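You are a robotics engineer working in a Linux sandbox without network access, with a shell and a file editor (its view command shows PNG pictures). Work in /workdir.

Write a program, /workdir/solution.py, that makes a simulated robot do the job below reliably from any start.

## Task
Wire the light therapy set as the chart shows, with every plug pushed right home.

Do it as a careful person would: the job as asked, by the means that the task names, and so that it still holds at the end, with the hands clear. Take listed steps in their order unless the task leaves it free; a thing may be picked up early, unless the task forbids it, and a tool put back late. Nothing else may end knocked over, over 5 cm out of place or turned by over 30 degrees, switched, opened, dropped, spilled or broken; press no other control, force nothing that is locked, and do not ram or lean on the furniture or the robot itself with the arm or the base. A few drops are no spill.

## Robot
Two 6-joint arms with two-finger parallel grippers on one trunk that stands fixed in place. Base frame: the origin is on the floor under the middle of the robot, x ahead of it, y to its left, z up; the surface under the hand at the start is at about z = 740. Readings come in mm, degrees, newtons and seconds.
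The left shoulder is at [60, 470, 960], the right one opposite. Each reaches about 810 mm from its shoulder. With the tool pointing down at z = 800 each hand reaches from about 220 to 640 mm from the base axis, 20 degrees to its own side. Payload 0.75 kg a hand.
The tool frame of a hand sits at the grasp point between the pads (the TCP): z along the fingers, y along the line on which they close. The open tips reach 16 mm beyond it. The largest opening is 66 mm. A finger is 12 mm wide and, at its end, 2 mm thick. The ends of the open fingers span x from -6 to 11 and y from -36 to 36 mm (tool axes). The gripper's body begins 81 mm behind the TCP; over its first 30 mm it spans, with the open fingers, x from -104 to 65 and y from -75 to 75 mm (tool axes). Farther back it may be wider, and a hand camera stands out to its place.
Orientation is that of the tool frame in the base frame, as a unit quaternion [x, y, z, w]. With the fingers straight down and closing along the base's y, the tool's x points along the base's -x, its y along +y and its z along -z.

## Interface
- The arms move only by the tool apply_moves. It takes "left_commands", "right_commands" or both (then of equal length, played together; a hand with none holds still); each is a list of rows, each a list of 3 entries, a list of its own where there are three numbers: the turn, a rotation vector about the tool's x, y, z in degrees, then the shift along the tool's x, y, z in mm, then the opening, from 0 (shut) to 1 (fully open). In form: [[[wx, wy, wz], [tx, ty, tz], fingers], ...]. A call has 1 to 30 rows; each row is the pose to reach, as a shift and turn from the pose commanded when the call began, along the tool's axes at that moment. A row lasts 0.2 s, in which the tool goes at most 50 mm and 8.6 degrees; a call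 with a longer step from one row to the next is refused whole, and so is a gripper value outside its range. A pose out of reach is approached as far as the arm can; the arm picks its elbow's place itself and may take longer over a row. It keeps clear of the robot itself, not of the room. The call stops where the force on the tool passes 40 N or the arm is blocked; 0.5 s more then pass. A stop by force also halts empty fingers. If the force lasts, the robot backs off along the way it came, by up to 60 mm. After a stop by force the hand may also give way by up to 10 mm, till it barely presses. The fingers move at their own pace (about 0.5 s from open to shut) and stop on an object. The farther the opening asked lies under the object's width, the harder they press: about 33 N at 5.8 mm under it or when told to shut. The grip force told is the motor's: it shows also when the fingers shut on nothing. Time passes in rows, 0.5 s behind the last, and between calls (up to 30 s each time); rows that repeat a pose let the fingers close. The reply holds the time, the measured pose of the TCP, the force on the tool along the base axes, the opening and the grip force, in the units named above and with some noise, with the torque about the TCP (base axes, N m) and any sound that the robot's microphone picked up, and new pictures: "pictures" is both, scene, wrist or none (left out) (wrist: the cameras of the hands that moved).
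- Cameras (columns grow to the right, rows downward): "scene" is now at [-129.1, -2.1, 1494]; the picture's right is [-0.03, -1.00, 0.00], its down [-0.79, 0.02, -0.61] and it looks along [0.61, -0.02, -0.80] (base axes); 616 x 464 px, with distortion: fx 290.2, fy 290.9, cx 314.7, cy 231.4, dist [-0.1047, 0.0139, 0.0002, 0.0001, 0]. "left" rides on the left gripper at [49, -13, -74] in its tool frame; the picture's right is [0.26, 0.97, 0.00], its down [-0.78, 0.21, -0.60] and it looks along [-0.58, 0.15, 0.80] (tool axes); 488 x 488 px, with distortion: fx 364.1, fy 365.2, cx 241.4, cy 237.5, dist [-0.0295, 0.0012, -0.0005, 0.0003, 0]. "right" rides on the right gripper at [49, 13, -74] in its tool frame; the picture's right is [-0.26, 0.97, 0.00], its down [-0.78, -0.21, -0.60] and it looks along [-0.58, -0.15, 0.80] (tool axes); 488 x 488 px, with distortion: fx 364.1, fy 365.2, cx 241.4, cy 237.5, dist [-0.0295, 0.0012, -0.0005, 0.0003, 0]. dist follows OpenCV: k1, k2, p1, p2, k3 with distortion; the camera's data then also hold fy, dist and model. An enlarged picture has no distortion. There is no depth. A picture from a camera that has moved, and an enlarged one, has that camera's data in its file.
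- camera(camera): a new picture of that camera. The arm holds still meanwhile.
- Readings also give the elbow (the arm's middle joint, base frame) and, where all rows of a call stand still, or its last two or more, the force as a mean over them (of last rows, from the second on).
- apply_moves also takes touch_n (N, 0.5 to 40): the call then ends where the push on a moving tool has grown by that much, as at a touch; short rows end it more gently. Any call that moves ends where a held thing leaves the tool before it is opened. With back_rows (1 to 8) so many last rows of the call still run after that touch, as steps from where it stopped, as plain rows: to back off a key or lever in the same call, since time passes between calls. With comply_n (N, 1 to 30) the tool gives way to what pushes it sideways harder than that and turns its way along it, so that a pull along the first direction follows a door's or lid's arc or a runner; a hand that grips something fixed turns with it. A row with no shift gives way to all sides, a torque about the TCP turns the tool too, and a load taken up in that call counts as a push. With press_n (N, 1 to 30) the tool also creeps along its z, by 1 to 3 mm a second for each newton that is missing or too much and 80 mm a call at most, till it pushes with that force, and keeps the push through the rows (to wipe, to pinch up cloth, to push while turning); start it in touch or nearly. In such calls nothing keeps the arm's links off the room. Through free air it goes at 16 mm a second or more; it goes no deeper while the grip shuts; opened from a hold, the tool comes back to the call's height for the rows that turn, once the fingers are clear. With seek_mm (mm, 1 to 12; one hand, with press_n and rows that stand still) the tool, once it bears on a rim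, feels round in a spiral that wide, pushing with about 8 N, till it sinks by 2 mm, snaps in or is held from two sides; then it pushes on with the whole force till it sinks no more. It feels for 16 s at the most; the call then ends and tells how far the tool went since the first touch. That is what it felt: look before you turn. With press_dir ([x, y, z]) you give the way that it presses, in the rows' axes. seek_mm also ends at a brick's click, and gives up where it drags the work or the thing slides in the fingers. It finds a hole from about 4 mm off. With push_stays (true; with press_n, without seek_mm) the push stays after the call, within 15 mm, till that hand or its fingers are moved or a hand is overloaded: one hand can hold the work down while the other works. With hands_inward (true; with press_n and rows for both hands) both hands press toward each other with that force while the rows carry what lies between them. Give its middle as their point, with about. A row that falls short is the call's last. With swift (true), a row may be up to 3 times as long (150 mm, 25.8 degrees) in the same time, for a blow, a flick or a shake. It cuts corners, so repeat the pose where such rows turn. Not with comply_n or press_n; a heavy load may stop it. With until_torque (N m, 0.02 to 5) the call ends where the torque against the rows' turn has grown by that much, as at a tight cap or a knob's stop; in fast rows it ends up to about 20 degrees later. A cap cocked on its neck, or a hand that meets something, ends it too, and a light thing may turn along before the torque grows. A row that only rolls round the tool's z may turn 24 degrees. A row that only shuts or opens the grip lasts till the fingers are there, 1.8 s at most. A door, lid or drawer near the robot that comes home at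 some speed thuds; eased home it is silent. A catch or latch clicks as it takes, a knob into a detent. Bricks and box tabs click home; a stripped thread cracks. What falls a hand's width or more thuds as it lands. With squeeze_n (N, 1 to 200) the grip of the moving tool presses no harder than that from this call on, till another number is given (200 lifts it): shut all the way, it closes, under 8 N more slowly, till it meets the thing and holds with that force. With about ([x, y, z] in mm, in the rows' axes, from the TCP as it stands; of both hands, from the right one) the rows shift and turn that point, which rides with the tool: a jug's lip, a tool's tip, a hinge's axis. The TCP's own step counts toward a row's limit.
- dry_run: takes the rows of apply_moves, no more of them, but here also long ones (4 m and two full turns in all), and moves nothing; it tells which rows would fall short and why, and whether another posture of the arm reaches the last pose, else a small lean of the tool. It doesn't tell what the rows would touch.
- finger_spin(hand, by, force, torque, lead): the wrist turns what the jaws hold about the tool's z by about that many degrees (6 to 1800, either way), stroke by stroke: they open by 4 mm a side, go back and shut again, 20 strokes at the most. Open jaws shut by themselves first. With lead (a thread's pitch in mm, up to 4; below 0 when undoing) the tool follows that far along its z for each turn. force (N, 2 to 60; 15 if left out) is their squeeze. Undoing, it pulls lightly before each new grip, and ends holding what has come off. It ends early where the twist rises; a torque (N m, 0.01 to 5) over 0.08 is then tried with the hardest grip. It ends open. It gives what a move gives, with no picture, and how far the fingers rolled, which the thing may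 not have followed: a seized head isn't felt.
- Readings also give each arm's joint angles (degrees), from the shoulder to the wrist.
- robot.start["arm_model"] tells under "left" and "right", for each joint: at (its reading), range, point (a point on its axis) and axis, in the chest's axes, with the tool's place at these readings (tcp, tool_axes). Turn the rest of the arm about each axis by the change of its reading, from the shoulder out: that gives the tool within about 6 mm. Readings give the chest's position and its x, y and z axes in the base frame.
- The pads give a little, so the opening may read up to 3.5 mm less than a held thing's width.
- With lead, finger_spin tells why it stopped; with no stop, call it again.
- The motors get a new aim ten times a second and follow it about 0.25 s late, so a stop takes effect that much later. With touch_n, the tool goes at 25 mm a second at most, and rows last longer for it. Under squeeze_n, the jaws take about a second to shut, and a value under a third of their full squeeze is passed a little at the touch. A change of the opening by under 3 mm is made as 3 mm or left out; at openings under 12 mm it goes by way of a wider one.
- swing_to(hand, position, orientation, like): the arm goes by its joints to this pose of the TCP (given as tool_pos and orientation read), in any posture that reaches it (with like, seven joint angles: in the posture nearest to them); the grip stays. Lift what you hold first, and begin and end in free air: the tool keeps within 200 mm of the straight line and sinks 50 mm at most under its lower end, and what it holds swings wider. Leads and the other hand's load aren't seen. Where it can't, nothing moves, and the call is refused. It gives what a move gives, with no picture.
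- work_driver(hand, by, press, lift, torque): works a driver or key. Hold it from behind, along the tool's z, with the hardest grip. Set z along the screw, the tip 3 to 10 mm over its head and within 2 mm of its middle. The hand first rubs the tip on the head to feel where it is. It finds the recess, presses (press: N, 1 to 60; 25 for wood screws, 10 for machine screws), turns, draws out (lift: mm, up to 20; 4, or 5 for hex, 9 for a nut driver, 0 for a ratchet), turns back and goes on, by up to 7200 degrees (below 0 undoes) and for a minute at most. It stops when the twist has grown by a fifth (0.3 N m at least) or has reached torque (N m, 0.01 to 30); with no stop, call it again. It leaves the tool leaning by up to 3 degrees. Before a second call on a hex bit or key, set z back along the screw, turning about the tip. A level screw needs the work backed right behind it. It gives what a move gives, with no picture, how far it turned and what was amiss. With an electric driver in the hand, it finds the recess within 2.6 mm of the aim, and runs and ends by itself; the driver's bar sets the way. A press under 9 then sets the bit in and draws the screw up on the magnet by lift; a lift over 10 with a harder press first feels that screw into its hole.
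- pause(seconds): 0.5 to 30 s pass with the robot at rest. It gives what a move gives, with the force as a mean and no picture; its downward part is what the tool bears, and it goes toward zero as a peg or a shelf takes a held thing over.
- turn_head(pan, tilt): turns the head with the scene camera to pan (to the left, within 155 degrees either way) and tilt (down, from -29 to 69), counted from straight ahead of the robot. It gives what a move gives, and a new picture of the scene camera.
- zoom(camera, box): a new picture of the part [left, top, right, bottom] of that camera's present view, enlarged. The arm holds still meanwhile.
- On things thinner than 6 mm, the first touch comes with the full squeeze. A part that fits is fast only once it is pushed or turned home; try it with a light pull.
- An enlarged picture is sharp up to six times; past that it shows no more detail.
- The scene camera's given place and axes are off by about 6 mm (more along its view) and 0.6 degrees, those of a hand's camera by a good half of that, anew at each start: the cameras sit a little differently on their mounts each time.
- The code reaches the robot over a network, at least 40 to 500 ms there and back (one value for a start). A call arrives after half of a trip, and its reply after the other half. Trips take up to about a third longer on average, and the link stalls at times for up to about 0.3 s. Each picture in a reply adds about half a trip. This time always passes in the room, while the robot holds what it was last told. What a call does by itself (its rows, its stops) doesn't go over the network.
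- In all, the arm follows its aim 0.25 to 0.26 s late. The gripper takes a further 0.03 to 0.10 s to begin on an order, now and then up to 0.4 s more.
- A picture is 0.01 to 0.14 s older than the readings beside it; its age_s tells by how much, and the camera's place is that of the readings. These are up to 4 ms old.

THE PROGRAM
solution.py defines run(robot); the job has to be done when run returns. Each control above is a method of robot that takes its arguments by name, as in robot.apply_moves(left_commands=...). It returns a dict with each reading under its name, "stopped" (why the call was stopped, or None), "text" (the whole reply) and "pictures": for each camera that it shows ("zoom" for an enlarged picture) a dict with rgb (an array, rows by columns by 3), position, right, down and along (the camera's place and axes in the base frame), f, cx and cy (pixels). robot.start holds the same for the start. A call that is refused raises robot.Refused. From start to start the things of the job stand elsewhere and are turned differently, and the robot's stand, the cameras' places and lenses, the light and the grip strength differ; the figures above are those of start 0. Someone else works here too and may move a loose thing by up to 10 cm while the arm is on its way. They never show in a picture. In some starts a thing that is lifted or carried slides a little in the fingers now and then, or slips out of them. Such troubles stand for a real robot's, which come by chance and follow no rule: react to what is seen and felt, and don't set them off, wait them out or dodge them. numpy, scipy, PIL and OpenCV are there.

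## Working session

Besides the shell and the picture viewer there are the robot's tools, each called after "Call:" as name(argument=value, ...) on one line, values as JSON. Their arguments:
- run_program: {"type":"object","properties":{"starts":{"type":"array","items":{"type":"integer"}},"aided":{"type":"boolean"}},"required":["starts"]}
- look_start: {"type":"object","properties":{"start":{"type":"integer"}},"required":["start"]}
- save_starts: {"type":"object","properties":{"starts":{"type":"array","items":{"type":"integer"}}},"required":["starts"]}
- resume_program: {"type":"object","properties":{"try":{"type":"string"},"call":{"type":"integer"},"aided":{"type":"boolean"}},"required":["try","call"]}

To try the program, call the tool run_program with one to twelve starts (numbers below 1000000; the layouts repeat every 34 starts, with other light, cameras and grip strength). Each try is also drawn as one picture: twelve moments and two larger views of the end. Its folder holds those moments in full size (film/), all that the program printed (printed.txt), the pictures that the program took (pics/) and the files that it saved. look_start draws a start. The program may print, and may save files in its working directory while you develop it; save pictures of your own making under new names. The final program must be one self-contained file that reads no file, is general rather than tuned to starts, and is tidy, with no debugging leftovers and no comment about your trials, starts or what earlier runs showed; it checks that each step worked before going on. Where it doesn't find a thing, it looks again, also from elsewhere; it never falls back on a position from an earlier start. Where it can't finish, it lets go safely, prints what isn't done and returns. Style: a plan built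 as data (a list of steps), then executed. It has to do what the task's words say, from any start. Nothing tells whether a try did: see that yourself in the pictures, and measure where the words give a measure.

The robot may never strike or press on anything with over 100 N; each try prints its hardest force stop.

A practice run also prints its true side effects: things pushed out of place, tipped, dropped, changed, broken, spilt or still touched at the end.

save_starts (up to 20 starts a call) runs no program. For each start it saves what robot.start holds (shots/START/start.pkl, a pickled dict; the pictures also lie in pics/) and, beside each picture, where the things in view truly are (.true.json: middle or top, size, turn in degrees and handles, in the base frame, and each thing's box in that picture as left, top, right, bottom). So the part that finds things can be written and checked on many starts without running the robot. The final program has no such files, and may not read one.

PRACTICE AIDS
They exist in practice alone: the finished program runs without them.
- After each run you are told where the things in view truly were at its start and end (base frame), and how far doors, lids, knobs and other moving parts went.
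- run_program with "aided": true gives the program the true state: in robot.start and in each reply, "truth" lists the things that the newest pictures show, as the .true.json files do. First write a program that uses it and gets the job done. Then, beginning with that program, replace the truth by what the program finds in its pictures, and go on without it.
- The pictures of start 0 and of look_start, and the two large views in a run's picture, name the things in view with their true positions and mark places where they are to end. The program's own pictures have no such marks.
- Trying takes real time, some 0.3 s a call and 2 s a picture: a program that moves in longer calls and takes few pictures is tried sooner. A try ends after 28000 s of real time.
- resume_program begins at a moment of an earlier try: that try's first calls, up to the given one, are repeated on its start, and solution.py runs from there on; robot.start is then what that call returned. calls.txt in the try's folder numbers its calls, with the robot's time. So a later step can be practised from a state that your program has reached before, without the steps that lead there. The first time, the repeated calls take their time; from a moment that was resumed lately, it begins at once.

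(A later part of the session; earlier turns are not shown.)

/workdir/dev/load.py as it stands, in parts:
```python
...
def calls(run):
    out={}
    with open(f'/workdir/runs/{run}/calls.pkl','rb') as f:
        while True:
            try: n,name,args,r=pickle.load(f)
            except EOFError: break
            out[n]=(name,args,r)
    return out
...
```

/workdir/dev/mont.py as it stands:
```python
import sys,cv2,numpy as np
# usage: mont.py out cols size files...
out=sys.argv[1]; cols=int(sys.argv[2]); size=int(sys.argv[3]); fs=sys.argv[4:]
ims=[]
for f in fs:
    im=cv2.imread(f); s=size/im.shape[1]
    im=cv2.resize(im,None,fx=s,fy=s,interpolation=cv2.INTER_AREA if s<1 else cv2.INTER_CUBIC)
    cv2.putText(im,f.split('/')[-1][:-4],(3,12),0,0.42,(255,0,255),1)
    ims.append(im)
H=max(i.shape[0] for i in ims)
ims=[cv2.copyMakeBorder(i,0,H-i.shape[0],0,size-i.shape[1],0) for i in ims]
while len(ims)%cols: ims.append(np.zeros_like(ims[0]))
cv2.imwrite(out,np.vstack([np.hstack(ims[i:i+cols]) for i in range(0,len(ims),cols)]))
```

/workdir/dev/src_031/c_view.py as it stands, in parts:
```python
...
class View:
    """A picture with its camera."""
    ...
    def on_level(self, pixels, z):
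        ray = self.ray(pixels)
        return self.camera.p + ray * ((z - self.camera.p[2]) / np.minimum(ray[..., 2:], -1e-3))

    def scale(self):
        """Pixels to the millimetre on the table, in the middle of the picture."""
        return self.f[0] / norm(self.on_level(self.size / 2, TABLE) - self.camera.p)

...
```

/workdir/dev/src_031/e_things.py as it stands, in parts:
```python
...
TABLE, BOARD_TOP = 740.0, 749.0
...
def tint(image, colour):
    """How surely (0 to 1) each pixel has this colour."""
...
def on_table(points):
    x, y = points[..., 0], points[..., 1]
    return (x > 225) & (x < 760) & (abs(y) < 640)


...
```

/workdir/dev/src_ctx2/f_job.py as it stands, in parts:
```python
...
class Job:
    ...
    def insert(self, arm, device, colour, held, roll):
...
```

View /workdir/dev/m.png

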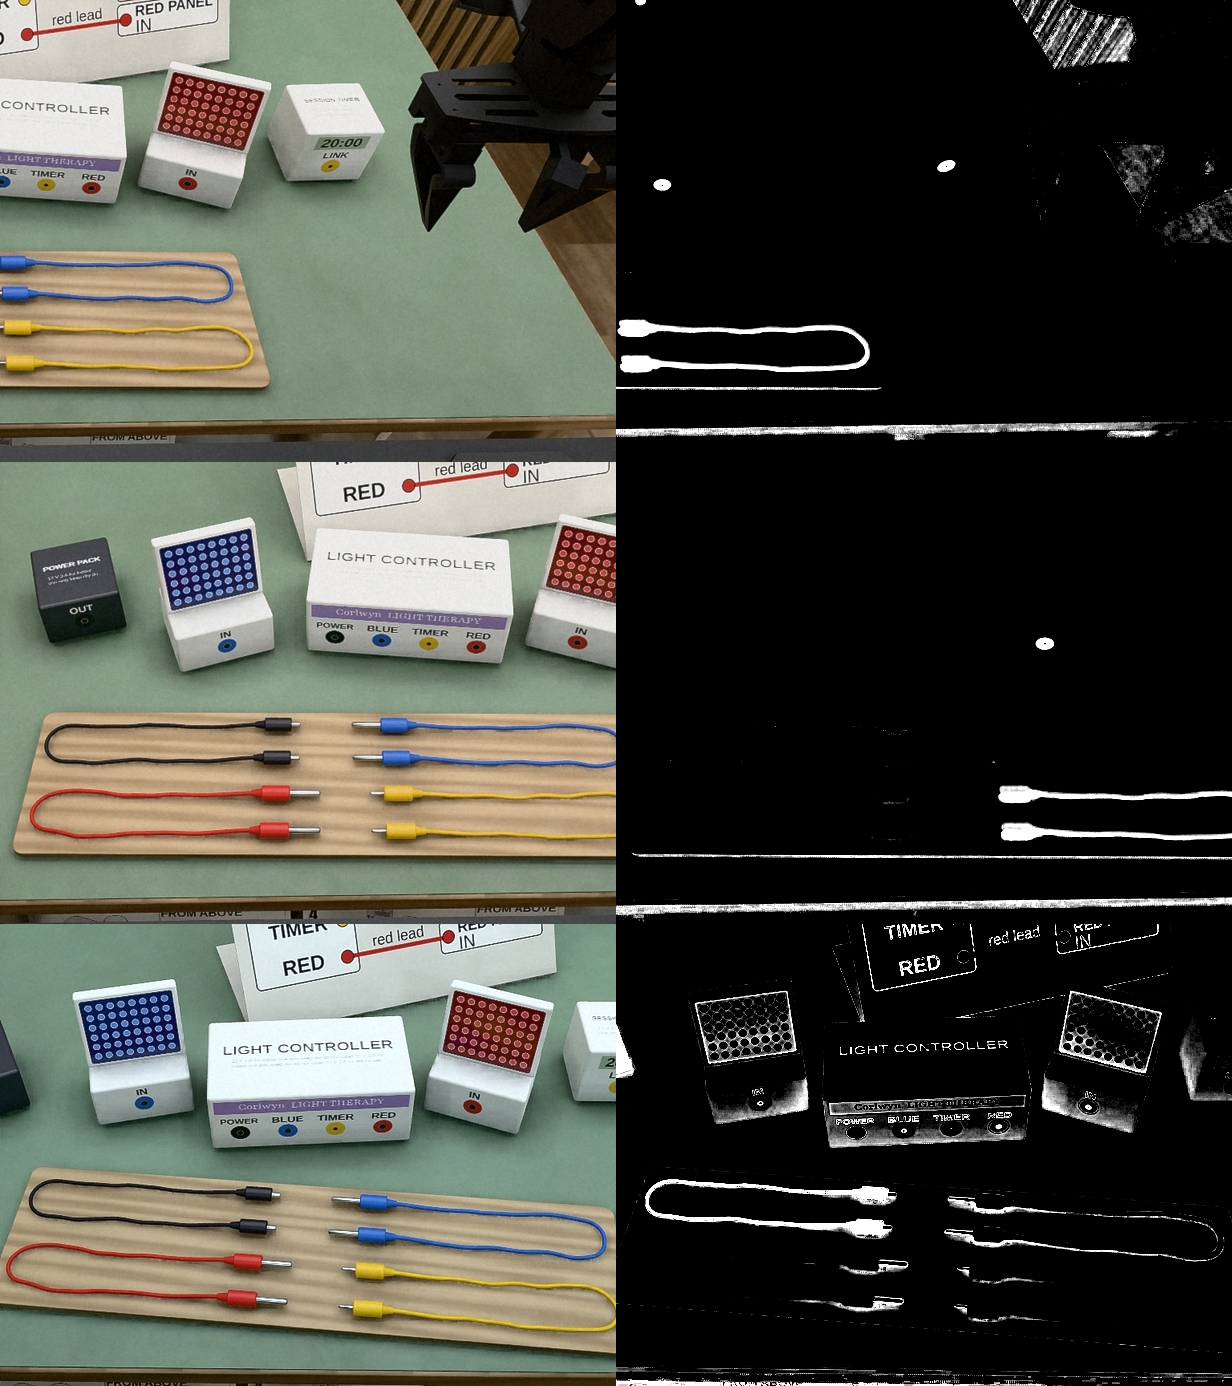

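```bash
cd /workdir && cat > dev/t72.py <<'E'
import sys; sys.path.insert(0,'/workdir/dev')
from t42 import *
run='031_start81'; C=calls(run)
import glob
print(sorted(glob.glob(f'runs/{run}/pics/*'))[:12])
for n in (8,29,50,19,21):
    view=View(pic(run,C,n))
    mask = cv2.morphologyEx((tint(view.image, 'yellow') > 0.5).astype(np.uint8), cv2.MORPH_CLOSE, np.ones((3, 3)))
    size = max(round(view.scale() * 6.5), 2)
    mask = cv2.morphologyEx(mask, cv2.MORPH_OPEN, np.ones((size, size)))
    _, _, stats, middles = cv2.connectedComponentsWithStats(mask)
    print(n,size,[(int(stats[k+1,4]),view.on_level(middles[k + 1], TABLE + 30)[:2].round().tolist()) for k in np.argsort(-stats[1:, cv2.CC_STAT_AREA]) if on_table(view.on_level(middles[k + 1], TABLE + 30))])
E
python3 dev/t72.py; cat src/d_fit.py; sed -n '/# -- looking/,/def calibrate/p' src/i_job.py; python3 dev/mont.py dev/m.png 4 350 runs/031_start81/v00{10,12,14,16,19,21,23,25}_*
```

```text
['runs/031_start81/pics/000_left.json', 'runs/031_start81/pics/000_left.png', 'runs/031_start81/pics/000_right.json', 'runs/031_start81/pics/000_right.png', 'runs/031_start81/pics/000_scene.json', 'runs/031_start81/pics/000_scene.png', 'runs/031_start81/pics/006_scene.json', 'runs/031_start81/pics/006_scene.png', 'runs/031_start81/pics/007_zoom.json', 'runs/031_start81/pics/007_zoom.png', 'runs/031_start81/pics/008_zoom.json', 'runs/031_start81/pics/008_zoom.png']
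8 5 [(2573, [230.0, -276.0]), (1151, [299.0, -125.0]), (1142, [231.0, -498.0]), (782, [342.0, -102.0]), (513, [296.0, -265.0]), (356, [228.0, -86.0]), (239, [342.0, -277.0]), (171, [338.0, -200.0]), (159, [539.0, -133.0]), (153, [569.0, -473.0]), (95, [340.0, -167.0]), (85, [340.0, -228.0]), (50, [339.0, -247.0]), (35, [312.0, -317.0])]
29 5 [(4131, [230.0, -322.0]), (1089, [300.0, -119.0]), (788, [342.0, -102.0]), (345, [295.0, -249.0]), (267, [339.0, -209.0]), (247, [342.0, -277.0]), (200, [302.0, -304.0]), (153, [569.0, -473.0]), (153, [539.0, -133.0]), (105, [340.0, -167.0]), (55, [296.0, -209.0]), (45, [339.0, -247.0])]
50 5 [(4025, [230.0, -316.0]), (1055, [300.0, -119.0]), (770, [342.0, -101.0]), (472, [295.0, -261.0]), (233, [342.0, -277.0]), (179, [338.0, -199.0]), (157, [569.0, -474.0]), (154, [539.0, -133.0]), (80, [340.0, -229.0]), (75, [340.0, -169.0]), (75, [308.0, -315.0]), (65, [296.0, -207.0]), (45, [339.0, -247.0])]
19 7 [(705, [226.0, -204.0]), (258, [540.0, -111.0]), (205, [574.0, -456.0]), (121, [238.0, -236.0]), (108, [313.0, -221.0]), (56, [294.0, -242.0])]
21 7 [(1572, [354.0, -259.0])]

# A model is a list of (points, colour): a convex shape, and the way the colour
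# changes from inside its outline to outside (all zeros: it may change any way).

def ring(x, radius, sides=32):
    angle = np.arange(sides) * 2 * np.pi / sides
    return np.c_[np.full(sides, float(x)), radius * np.cos(angle), radius * np.sin(angle)]


def lathe(profile, sides):
    return np.vstack([ring(x, radius, sides) for x, radius in profile])


def plate(half_width, low, high):
    """An upright rectangle from the point low = (x, z) to high."""
    return np.array([[x, y, z] for x, z in (low, high) for y in (-half_width, half_width)], float)


def casing(depth, width, height, feet=3.0, radius=4.5):
    """A box with rounded edges, from the foot of its front face's middle."""
    ways = unit([w for w in np.ndindex(3, 3, 3) if any(w)])
    core = np.array([depth, width, height - feet]) / 2 - radius
    corners = [(core + ways * radius) * (np.array(s) * 2 - 1) for s in np.ndindex(2, 2, 2)]
    return np.vstack(corners) + [depth / 2, 0, (height + feet) / 2]


def outline(view, model, pose, spacing=3.0, solid=False):
    """Points along the model's outlines: in its own frame, in the picture, and the outward
    direction and colour change at each. The shapes of a solid hide each other's outlines."""
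    parts, hulls = [], []
    for points, colour in model:
        pixels = np.clip(view.project(pose(points)), -1e4, 1e4)
        order = cv2.convexHull(pixels.astype(np.float32), returnPoints=False)[:, 0]
        order = np.append(order, order[0])
        length = np.r_[0, np.cumsum(np.linalg.norm(np.diff(pixels[order], axis=0), axis=1) + 1e-6)]
        count = int(np.clip(length[-1] / spacing, 8, 300))
        at = (np.arange(count) + 0.5) * length[-1] / count
        here = np.array([np.interp(at, length, points[order, k]) for k in range(3)]).T
        along = unit(np.diff(points[order], axis=0))[np.searchsorted(length, at) - 1]
        seen = view.project(pose(here))
        tangent = unit(view.project(pose(here + 0.1 * along)) - seen)
        parts.append(np.c_[here, seen, tangent[:, 1], -tangent[:, 0], np.tile(unit(colour), (count, 1)),
                           np.full(count, len(parts))])
        hulls.append(pixels[order].astype(np.float32))
    rows = np.vstack(parts)
    if solid:
        rows = rows[[all(k == row[10] or cv2.pointPolygonTest(hull, tuple(row[3:5]), True) < -2
                         for k, hull in enumerate(hulls)) for row in rows]]
    return rows[:, :3], rows[:, 3:5], rows[:, 5:7], rows[:, 7:10], rows[:, 10].astype(int)


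def nearest_edges(view, pixels, outward, colours, reach):
    """How far out the picture's edge lies from each outline point, and how clear it is (0 to 1)."""
    steps = np.arange(-reach - 2, reach + 2.1, 0.5)
    strip = view.sample(pixels[:, None] + steps[None, :, None] * outward[:, None])
    strip = cv2.GaussianBlur(strip, (0, 1), 1.5)
    change = strip[:, 2:] - strip[:, :-2]
    change = np.where(colours.any(1)[:, None], (change * colours[:, None]).sum(2), np.linalg.norm(change, axis=2))
    steps, rows = steps[1:-1], np.arange(len(pixels))
    best = (change * np.exp(-0.5 * (steps / reach) ** 2))[:, 1:-1].argmax(1) + 1
    before, peak, after = (change[rows, best + k] for k in (-1, 0, 1))
    offset = steps[best] + 0.5 * np.clip(0.5 * (before - after) / np.minimum(before - 2 * peak + after, -1e-6), -1, 1)
    return offset, np.clip((peak - 3) / 8, 0, 1) * view.open_at(pixels)


class Match:
    """A model fitted to a picture's edges. Sigma is how far each of the pose's six values may stray."""

    def __init__(self, view, model, pose, sigma, reaches=(10, 6, 4, 3, 2, 2), solid=False, prior=None):
        prior, stiffness = prior or pose, np.diag(1 / np.square(sigma))
        for reach in reaches:
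            points, pixels, outward, colours, self.shape = outline(view, model, pose, solid=solid)
            offset, clear = nearest_edges(view, pixels, outward, colours, reach)
            slopes = np.array([((view.project((pose * Pose.small(d))(points)) - pixels) * outward).sum(1) / 0.01
                               for d in np.eye(6) * 0.01]).T
            strayed, step = (prior.inverse() * pose).vector(), np.zeros(6)
            for width in np.geomspace(reach * 1.5, max(0.8, reach / 4), 6):
                weight = 0.2 * clear / (1 + ((offset - slopes @ step) / width) ** 2) ** 2
                self.firmness = slopes.T @ (slopes * weight[:, None])
                step = np.linalg.solve(self.firmness + stiffness, slopes.T @ (weight * offset) - stiffness @ strayed)
            pose = pose * Pose.small(step)
        self.pose, self.pixels, self.miss = pose, pixels, offset - slopes @ step
        self.agree, self.open = clear * np.exp(-0.5 * (self.miss / 0.8) ** 2), view.open_at(pixels)

    def share(self, shape=None):
        """The part of the outline, or of one shape's, that the picture bears out. What is
        hidden doesn't count, so long as a third is in view."""
        chosen = np.ones(len(self.shape), bool) if shape is None else self.shape == shape
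        return float(self.agree[chosen].sum()) / max(self.open[chosen].sum(), chosen.sum() / 3, 1)

    def support(self):
        """The part of the whole outline, hidden or not, that the picture bears out."""
        return float(self.agree.mean())


def slide(view, model, pose, reach, solid=False):
    """The pose swung round the camera, by up to `reach` pixels, to where the outline fits best."""
    _, pixels, outward, colours, _ = outline(view, model, pose, solid=solid)
    image = cv2.GaussianBlur(view.image, (0, 0), 2.0)
    slopes = np.dstack([cv2.Sobel(image, -1, 1, 0), cv2.Sobel(image, -1, 0, 1)]) / 8
    slopes *= (view.hidden[..., None] == 0) / (np.linalg.norm(slopes, axis=2, keepdims=True) + 5)
    slopes = np.pad(slopes, ((2 * reach,) * 2, (2 * reach,) * 2, (0, 0)))
    score = np.zeros((2 * reach + 1,) * 2, np.float32)
    near = view.shows(pixels, 1 - reach)
    if not near.any():
        return pose
    for (u, v), way, colour in zip(np.round(pixels[near]).astype(int), outward[near], colours[near]):
        window = slopes[v + reach:v + 3 * reach + 1, u + reach:u + 3 * reach + 1]
        score += np.maximum(window @ np.outer(way, colour).ravel().astype(np.float32), 0) ** 2
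    row, column = np.unravel_index(score.argmax(), score.shape)
    middle = pixels[near].mean(0)
    swing = turn(np.degrees(np.cross(view.ray(middle), view.ray(middle + [column - reach, row - reach]))))
    return Pose(swing @ pose.R, swing @ (pose.p - view.camera.p) + view.camera.p)

    # -- looking

    def look_from(self, arm, tool, opening=FULL_OPENING):
        """A picture from one open hand, with the other out of its way."""
        self.park(next(other for other in self.arms if other is not arm))
        arm.opening = opening
        self.travel(arm, tool)
        return arm.hide_fingers(arm.look())

    def scan(self):
        """Pictures of the whole table from the hands, high above it."""
        views = [self.look_from(*self.planner.vantage([arm], [x, y * arm.side, TABLE], -20 * arm.side, (-15, -5, 5), 320))
                 for arm in self.arms for x, y in ((350, 300), (530, 300), (510, 70), (350, 70))]
        self.withdraw()
        return views

    def survey(self):
        """With both arms out of the way, look the table over and bring the devices' places up to date."""
        self.withdraw()
        self.scene = self.scene or View(self.link.call("turn_head", pan=0, tilt=50)["pictures"]["scene"])
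        boxes = [self.scene.box_round([(x, y + aside, z) for x, z in ((225, TABLE), (700, TABLE + 150)) for aside in (-170, 170)], 220)
                 for y in (370, 0, -370)]
        views = [View(self.link.call("zoom", camera="scene", box=box)["pictures"]["zoom"]) for box in boxes]
        for view in views:
            view.camera = view.camera * self.head_mount
        missing = self.bench.locate(views) and self.bench.locate(views + self.scan())
        if missing:
            raise Setback(f"the {' and the '.join(missing)} can't be found")
        self.bench.views = [self.bench.masked(view) for view in views]
        return True

    def calibrate(self):
```

View /workdir/dev/m.png

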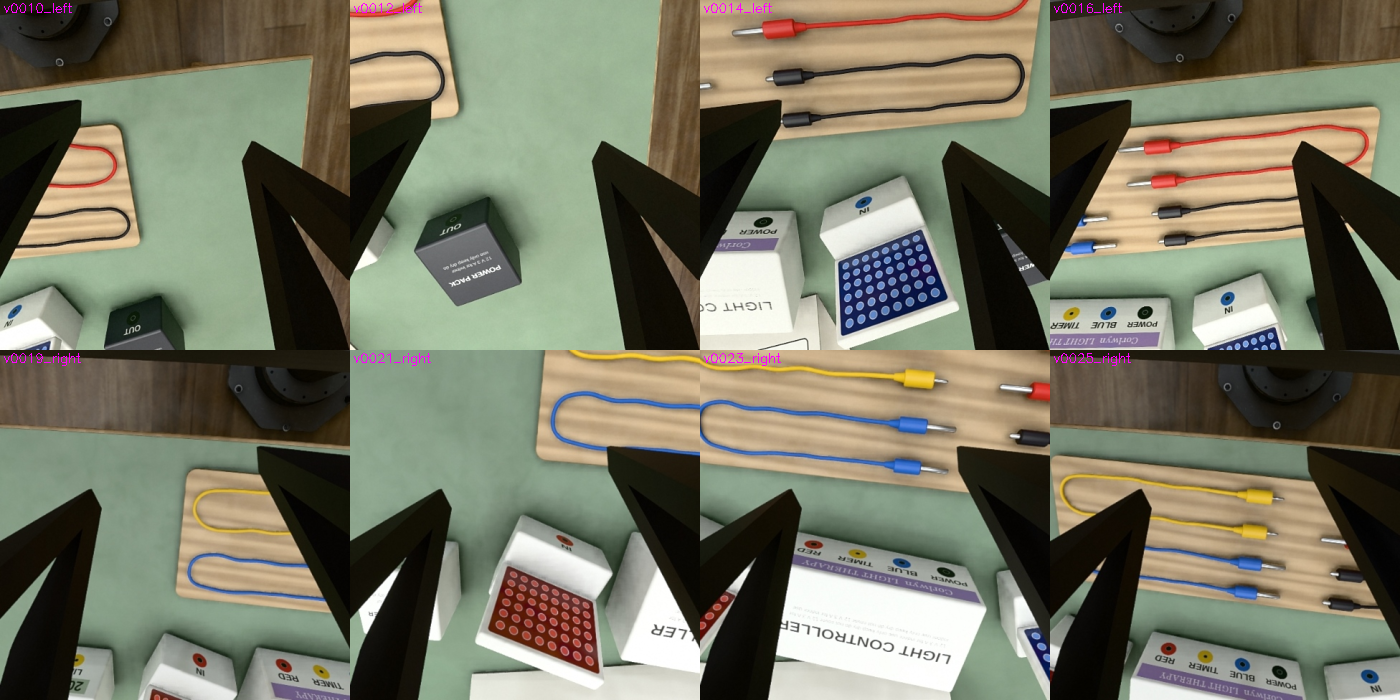

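```bash
cd /workdir; for r in 48 80; do grep -v "leads\|candidate\|^survey\|^down\|^carry\|\[s0" runs/031_start$r/trace.txt | awk '/STEP connect \(.timer/{f=1} /STEP connect \(.red/{f=0} f' | sed "s/\[('yellow plu', //; s/('session ti', //; s/tilt.*F \[/F [/" | cut -c1-125 | head -62; echo; done
```

```text
STEP connect ('timer', 'yellow', 'near') 380 673.7
way 1.77 right 20 8 [463.53 -10.68 756.5 ] 41.27 least 1.49
inspect timer 0.87 [-0.39 -0.13 -0.03 -0.08  0.24  0.19] [ 588.97 -339.73  739.97]
hover [0.82, 0.18, 0.21, 0.83] [0.81, 0.2, 0.18, 0.82] [463.76  -9.96 756.22] [ 0.65  0.39 -0.28  0.   -0.29  1.51]
close 0.82 [463.17 -10.03 757.1 ] [-0.47  0.34  0.89  0.    0.56  0.09]
shut 15.1 [3.85 0.   2.  ]
lift [-0. -0. -0.]
sight plug 0.31 0.25 [ 3.77 -0.52  0.67 -0.   -1.18  0.27]
sight socket [0.98, 0.67, 0.78] [ 0.26 -0.39  0.22]
sight plug 0.32 0.01 [ 4.43 -0.24 -3.75 -0.02 -3.83  0.02]
sight socket [0.96, 0.53, 0.62] [ 0.24  0.2  -0.04]
#418 at -13 tip [-13.07  -1.23  -0.52] F [-8. -3.  2.] [539, -335, 765]), [625, -354, 782])]
#419 at -8 tip [-8.28  0.2  -0.78] F [-8. -3.  2.] [544, -335, 764]), [625, -354, 782])]
#420 at -4 tip [-3.7  -0.75 -0.37] F [-7. -4.  2.] [548, -336, 765]), [625, -354, 782])]
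#421 poke tip [2.01 0.31 0.25] F [-7. -3.  2.] [554, -337, 765]), [625, -354, 782])]
#422 F=2.0 16 -14 tip [ 6.67 -1.66  0.51] F [ 8.  6. -5.] [558, -339, 765]), [625, -354, 782])]
watch 0.79 [-0.37 -0.26  0.    0.01  0.08 -0.  ]
#424 F=4.0 16 -10 tip [15.56 -3.48  2.35] F [ 8.  5. -5.] [566, -344, 767]), [625, -354, 782])]
#425 F=3.5 16 -14 tip [23.64 -4.77  1.81] F [10.  5. -5.] [570, -347, 765]), [625, -354, 782])]
#426 F=3.0 16 -14 tip [27.94  1.38  2.59] F [ 6.  6. -1.] [573, -344, 766]), [625, -354, 782])]
inspect timer 0.97 [ 0.55  5.02 -2.43  0.07  0.05 -0.26] [ 589.75 -339.31  739.72]
  gap 0.11 0.0 [ 1.71 -0.05  0.09  0.    0.09  0.01]
inspect timer 0.98 [ 0.09 -0.54  0.06  0.09  0.02 -0.04] [ 589.72 -339.86  739.79]
  gap 0.11 0.0 [ 1.5  -0.05  0.08  0.    0.07  0.01]
inspect timer 0.97 [ 0.18  0.39  0.   -0.13 -0.06  0.12] [ 589.97 -339.51  739.79]
  gap 0.12 0.03 [ 1.64  0.05  0.09  0.    0.1  -0.01]
RESULT timer yellow False inf [549, -324, 749]), [625, -354, 782])]
STEP connect ('timer', 'yellow', 'near') 435 760.2
inspect timer 0.97 [ 0.12 -0.01 -0.32  0.06  0.29  0.2 ] [ 589.73 -339.38  739.68]
  gap 0.12 0.0 [ 1.67  0.01  0.08 -0.    0.08  0.  ]
inspect timer 0.97 [ 0.12 -0.56  0.02  0.01  0.02 -0.06] [ 589.73 -339.95  739.7 ]
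  gap 0.11 0.0 [ 1.55 -0.07  0.09  0.    0.09  0.02]
inspect timer 0.97 [-0.14  0.52 -0.22 -0.12 -0.04  0.11] [ 589.71 -339.42  739.48]
  gap 0.12 0.03 [ 1.72 -0.03  0.09  0.    0.1  -0.01]
SETBACK the yellow plug has come out of the timer
STEP connect ('timer', 'yellow', 'near') 445 773.6
way inf right 15 16 [ 569.22 -326.75  747.5 ] -32.03 least 1.5
ferry right [ 569.22 -326.75  747.5 ] -32.03 0 [ 420.  -180.   756.5] -30.0
hover [0.95, 0.26, 0.96, 0.95] [0.91, 0.26, 0.92, 0.92] [ 566.25 -326.7   746.14] [-2.55 -1.54 -1.36  0.01  1.35 -0.59]
close 0.86 [ 565.54 -326.19  746.81] [-0.88  0.05  0.65  0.08  8.36 -0.81]
SETBACK something lies under the fingers
STEP connect ('timer', 'yellow', 'near') 455 792.3
way inf right 15 16 [ 569.07 -326.59  747.5 ] -31.84 least 1.54
ferry right [ 569.07 -326.59  747.5 ] -31.84 0 [ 420.  -180.   756.5] -30.0
hover [0.95, 0.51, 0.95, 0.95] [0.91, 0.46, 0.91, 0.91] [ 566.29 -326.63  746.58] [-2.34 -1.5  -0.92  0.01  0.69 -1.14]
close 0.88 [ 565.51 -326.23  747.01] [-0.87 -0.09  0.42  0.04  9.1  -0.45]
shut 13.7 [-0.9  -0.   -0.42]
lift [-0.  0.  0.]
STEP connect ('timer', 'yellow', 'near') 487 839.5
way 1.55 right 15 16 [ 422.99 -180.    756.5 ] -30.99 least 1.55
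inspect timer 0.9 [-0.25 -0.16  0.1  -0.03  0.23  0.35] [ 592.4  -334.01  740.1 ]
hover [0.97, 0.63, 0.96, 0.97] [0.92, 0.53, 0.92, 0.92] [ 423.47 -181.58  754.58] [ 1.22 -1.1  -1.92 -0.01  0.64  1.4 ]
close 0.94 [ 422.34 -180.32  756.6 ] [-1.62  0.54  2.    0.02  4.1  -0.47]
shut 13.7 [ 0.34 -0.    0.3 ]
lift [-0.  0.  0.]
sight plug 0.87 0.48 [ 0.31 -0.04  0.06 -0.   -0.32  0.07]
sight socket [0.97, 0.65, 0.72] [-0.05 -0.59  0.05]
sight plug 0.88 0.45 [ 0.02 -0.01 -0.01 -0.   -0.05 -0.  ]
sight socket [0.96, 0.48, 0.57] [ 0.32  0.06 -0.32]
#518 at -13 tip [-13.3    0.46  -0.49] F [-7. -3.  3.] [549, -327, 770]), [627, -352, 782])]
#519 at -8 tip [-8.08  0.5  -0.21] F [-7. -3.  3.] [554, -328, 770]), [627, -352, 782])]
#520 at -4 tip [-3.96  0.09  0.1 ] F [-7. -4.  2.] [558, -330, 770]), [627, -352, 782])]

STEP connect ('timer', 'yellow', 'near') 483 769.8
way 2.36 right 20 24 [427.75  31.   756.5 ] 83.98 least 1.78
inspect timer 0.91 [ 0.73  0.26 -1.84 -0.07  0.31  0.43] [ 543.88 -341.97  738.16]
hover [0.98, 0.86, 0.05, 0.98] [0.93, 0.75, 0.11, 0.93] [427.    32.85 757.93] [ 1.76  0.94  1.43  0.01 -0.79  1.64]
close 0.96 [426.33  31.92 758.97] [-0.96  0.6   1.05  0.    0.17  0.03]
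shut 13.6 [3.2  0.   0.72]
lift [ -2.21 -28.91  -0.4 ]
sight plug 0.71 0.48 [ 1.56 -0.31  0.94  0.   -2.78 -0.01]
sight socket [0.92, 0.7, 0.79] [ 0.6  -0.77 -0.37]
sight plug 0.69 0.59 [ 0.08 -0.02 -0.04  0.   -0.17 -0.01]
sight socket [0.94, 0.55, 0.67] [-0.06  0.17 -0.44]
#523 at -13 tip [-12.89  -0.34   0.09] F [-9.  1.  3.] [503, -341, 771]), [585, -337, 782])]
#524 at -8 tip [-8.3  -1.16 -0.43] F [-8. -1.  3.] [507, -341, 770]), [585, -337, 782])]
#525 at -4 tip [-4.8   0.42 -1.51] F [-7. -0.  3.] [511, -340, 769]), [585, -337, 782])]
#526 poke tip [ 1.34  0.38 -0.36] F [-9.  1.  2.] [517, -340, 770]), [585, -337, 782])]
#527 F=2.0 16 -16 tip [ 4.44 -0.02 -0.32] F [2. 1. 1.] [520, -340, 770]), [585, -337, 782])]
watch 0.9 [-0.82 -0.37  0.36  0.04 -0.   -0.33]
#529 F=4.0 16 -16 tip [8.04 0.04 0.38] F [-2.  1.  1.] [522, -340, 770]), [585, -336, 782])]
#530 F=4.0 16 -16 tip [10.06  0.04  0.19] F [-3.  1.  3.] [524, -339, 771]), [585, -336, 782])]
#531 F=4.0 16 -16 tip [11.12  0.22  0.04] F [-6.  0.  3.] [525, -339, 771]), [585, -336, 782])]
#532 F=4.5 16 -16 tip [12.44  1.33  0.01] F [-7.  0.  6.] [526, -338, 771]), [585, -335, 782])]
#533 F=4.5 16 -16 tip [13.78  1.58  0.16] F [-5.  1.  4.] [527, -337, 771]), [586, -335, 782])]
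#534 F=4.5 16 -16 tip [14.52  1.11 -0.22] F [-4. -1.  3.] [528, -337, 770]), [586, -335, 782])]
#535 F=5.0 16 -16 tip [15.63  0.62 -0.2 ] F [-4.  1.  3.] [529, -336, 770]), [587, -335, 782])]
#536 F=5.0 16 -16 tip [16.85 -0.02  0.03] F [-5.  1.  4.] [530, -337, 770]), [587, -335, 782])]
  #537 apply_moves None ['heard: snap']
#537 F=5.0 16 -16 tip [18.04  0.19 -0.04] F [-3.  1.  3.] [531, -336, 770]), [587, -334, 782])]
#538 F=5.5 16 -16 tip [19.43  0.63 -0.16] F [-6.  1.  4.] [532, -336, 770]), [588, -334, 782])]
inspect timer 0.87 [ 3.2   0.49  0.59  0.03  0.12 -1.52] [ 546.65 -339.46  737.96]
  gap 0.76 1.0 [-0.43 -0.39 -0.11  0.    0.21  1.02]
RESULT timer yellow True 0.43 [532, -336, 770]), [588, -334, 782])]
```

```bash
cd /workdir && python3 dev/mont.py dev/m.png 4 400 runs/031_start48/v038[7-9]* runs/031_start48/v039* runs/031_start48/s041* runs/031_start48/v042* runs/031_start48/v045[1-3]*; cat runs/02[368]*/trace.txt runs/031*/trace.txt | awk '/^sight plug/{print $3}' | sort -n | head -24 | tr '\n' ' '; echo; cat runs/02[368]*/trace.txt runs/031*/trace.txt | awk '/^shut/{print $2}' | sort -n | uniq -c | tr '\n' ' '; echo; grep -H "^shut 1[45]\|^shut 12\|^shut 11" runs/02[368]*/trace.txt runs/031*/trace.txt | head -20; grep -H "^sight plug 0\.[34]" runs/02[368]*/trace.txt runs/031*/trace.txt | head -20; grep -v "leads\|^survey\|^down\|^carry\|\[s0" runs/031_start80/trace.txt | grep "STEP\|candid" | head -30
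```

```text
0.31 0.32 0.41 0.44 0.44 0.44 0.44 0.44 0.44 0.45 0.45 0.45 0.45 0.45 0.46 0.46 0.46 0.46 0.46 0.46 0.47 0.47 0.47 0.47 
      1 0.0       1 2.4      92 13.3     112 13.4      59 13.5     120 13.6      99 13.7       5 13.8       1 14.8       1 15.1 
runs/023_start59/trace.txt:shut 14.8 [ 1.91 -0.    2.46]
runs/031_start48/trace.txt:shut 15.1 [3.85 0.   2.  ]
runs/023_start47/trace.txt:sight plug 0.44 0.66 [-0.12  0.36  0.21 -0.    0.25 -0.43]
runs/023_start47/trace.txt:sight plug 0.46 0.7 [-0.03  0.07  0.05  0.   -0.13  0.13]
runs/023_start54/trace.txt:sight plug 0.48 0.6 [ 0.03 -0.05  0.05 -0.    0.2  -1.33]
runs/023_start54/trace.txt:sight plug 0.48 0.64 [ 1.01  0.06 -0.37  0.04 -1.64 -0.29]
runs/023_start58/trace.txt:sight plug 0.47 0.73 [-0.16 -0.01  0.19 -0.    0.17  0.07]
runs/023_start58/trace.txt:sight plug 0.45 0.69 [ 1.58  0.19 -0.5   0.02 -1.76 -1.01]
runs/023_start59/trace.txt:sight plug 0.47 0.74 [ 0.1  -0.01 -0.02  0.   -0.4  -0.1 ]
runs/023_start59/trace.txt:sight plug 0.47 0.78 [-0.02 -0.1   0.08  0.   -0.18 -0.13]
runs/026_start36/trace.txt:sight plug 0.47 0.75 [ 0.45  0.2  -0.55  0.01 -1.02 -0.58]
runs/026_start43/trace.txt:sight plug 0.46 0.73 [ 1.17  0.66  0.43  0.   -0.37 -0.41]
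runs/026_start43/trace.txt:sight plug 0.45 0.78 [ 0.32  0.1  -0.15  0.01 -0.84  0.01]
runs/026_start49/trace.txt:sight plug 0.44 0.74 [ 0.73  0.26 -0.    0.   -0.57 -0.56]
runs/026_start49/trace.txt:sight plug 0.48 0.45 [ 2.86  0.57 -0.    0.   -2.74 -0.15]
runs/026_start61/trace.txt:sight plug 0.47 0.68 [ 1.91  0.36 -0.09  0.   -0.54 -1.  ]
runs/028_start127/trace.txt:sight plug 0.48 0.66 [ 0.36  0.08  0.26 -0.    0.06 -0.66]
runs/028_start127/trace.txt:sight plug 0.46 0.66 [ 0.13  0.06 -0.02  0.   -0.37 -0.  ]
runs/028_start127/trace.txt:sight plug 0.45 0.66 [ 0.6   0.14 -0.43  0.   -0.72 -0.75]
runs/028_start127/trace.txt:sight plug 0.49 0.69 [ 0.18  0.13 -0.05  0.01 -0.61  0.1 ]
runs/028_start40/trace.txt:sight plug 0.49 0.83 [ 1.89  0.4   0.11  0.03 -7.67 -0.5 ]
runs/028_start44/trace.txt:sight plug 0.49 0.74 [ 0.72  0.47  0.5   0.   -0.7  -0.29]
STEP survey () 0 0.0
STEP calibrate () 26 42.5
STEP calibrate () 110 169.4
STEP connect ('power pack', 'black', 'far') 158 244.9
  candidate black 1.15 [419.92  32.92 756.5 ] -90.03
  candidate black 1.06 [377.82  32.4  756.5 ] -89.94
  candidate black 0.82 [369.91  73.28 756.5 ] 111.38
  candidate black 0.78 [415.78 277.92 756.5 ] 91.6
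  candidate black 0.77 [375.14  87.28 756.5 ] -90.87
  candidate black 0.76 [418.63  87.16 756.5 ] -94.78
STEP connect ('controller', 'black', 'far') 213 331.5
  candidate black 1.26 [380.76 152.61 756.5 ] -69.4
  candidate black 0.82 [359.07 188.76 756.5 ] 131.38
STEP connect ('blue panel', 'blue', 'near') 279 429.1
  candidate blue 1.28 [424.74 -61.8  756.5 ] 89.81
  candidate blue 1.28 [382.83 -61.64 756.5 ] 89.82
  candidate blue 0.79 [ 428.42 -104.19  756.5 ] -80.24
  candidate blue 0.78 [ 386.55 -104.18  756.5 ] -79.81
STEP connect ('blue panel', 'blue', 'near') 319 479.1
  candidate blue 1.26 [444.95 -50.49 756.5 ] 37.72
  candidate blue 1.25 [402.64  40.56 756.5 ] 29.07
  candidate blue 0.83 [364.94  24.74 756.5 ] -161.71
STEP connect ('controller', 'blue', 'near') 372 583.5
  candidate blue 1.21 [482.64 -82.12 747.5 ] -29.53
STEP connect ('controller', 'yellow', 'near') 422 676.9
  candidate yellow 1.28 [303.38 -53.66 756.5 ] 88.74
  candidate yellow 1.26 [342.34 -48.07 756.5 ] 88.07
  candidate yellow 0.97 [341.41 -63.01 756.5 ] 90.06
  candidate yellow 0.8 [294.65 -96.03 756.5 ] -111.49
STEP connect ('timer', 'yellow', 'near') 483 769.8
```

View /workdir/dev/m.png

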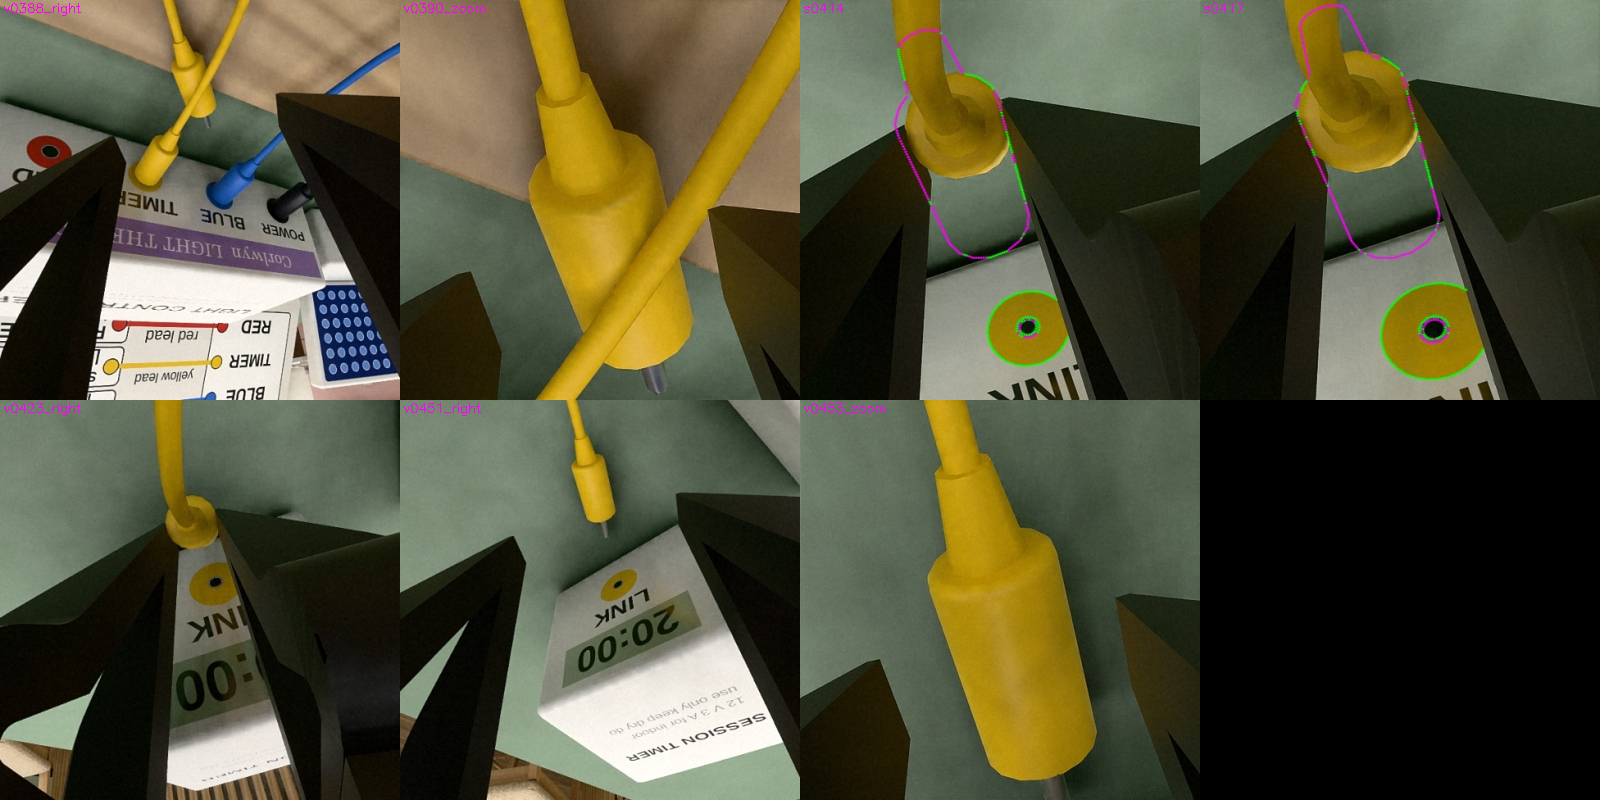

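```bash
cd /workdir && wc -l src/*.py
```

```text
  109 src/a_geom.py
  195 src/b_arm.py
   74 src/c_view.py
  114 src/d_fit.py
  203 src/e_things.py
   65 src/f_bench.py
  152 src/g_plan.py
   59 src/h_cal.py
  534 src/i_job.py
   48 src/j_run.py
 1553 total
```

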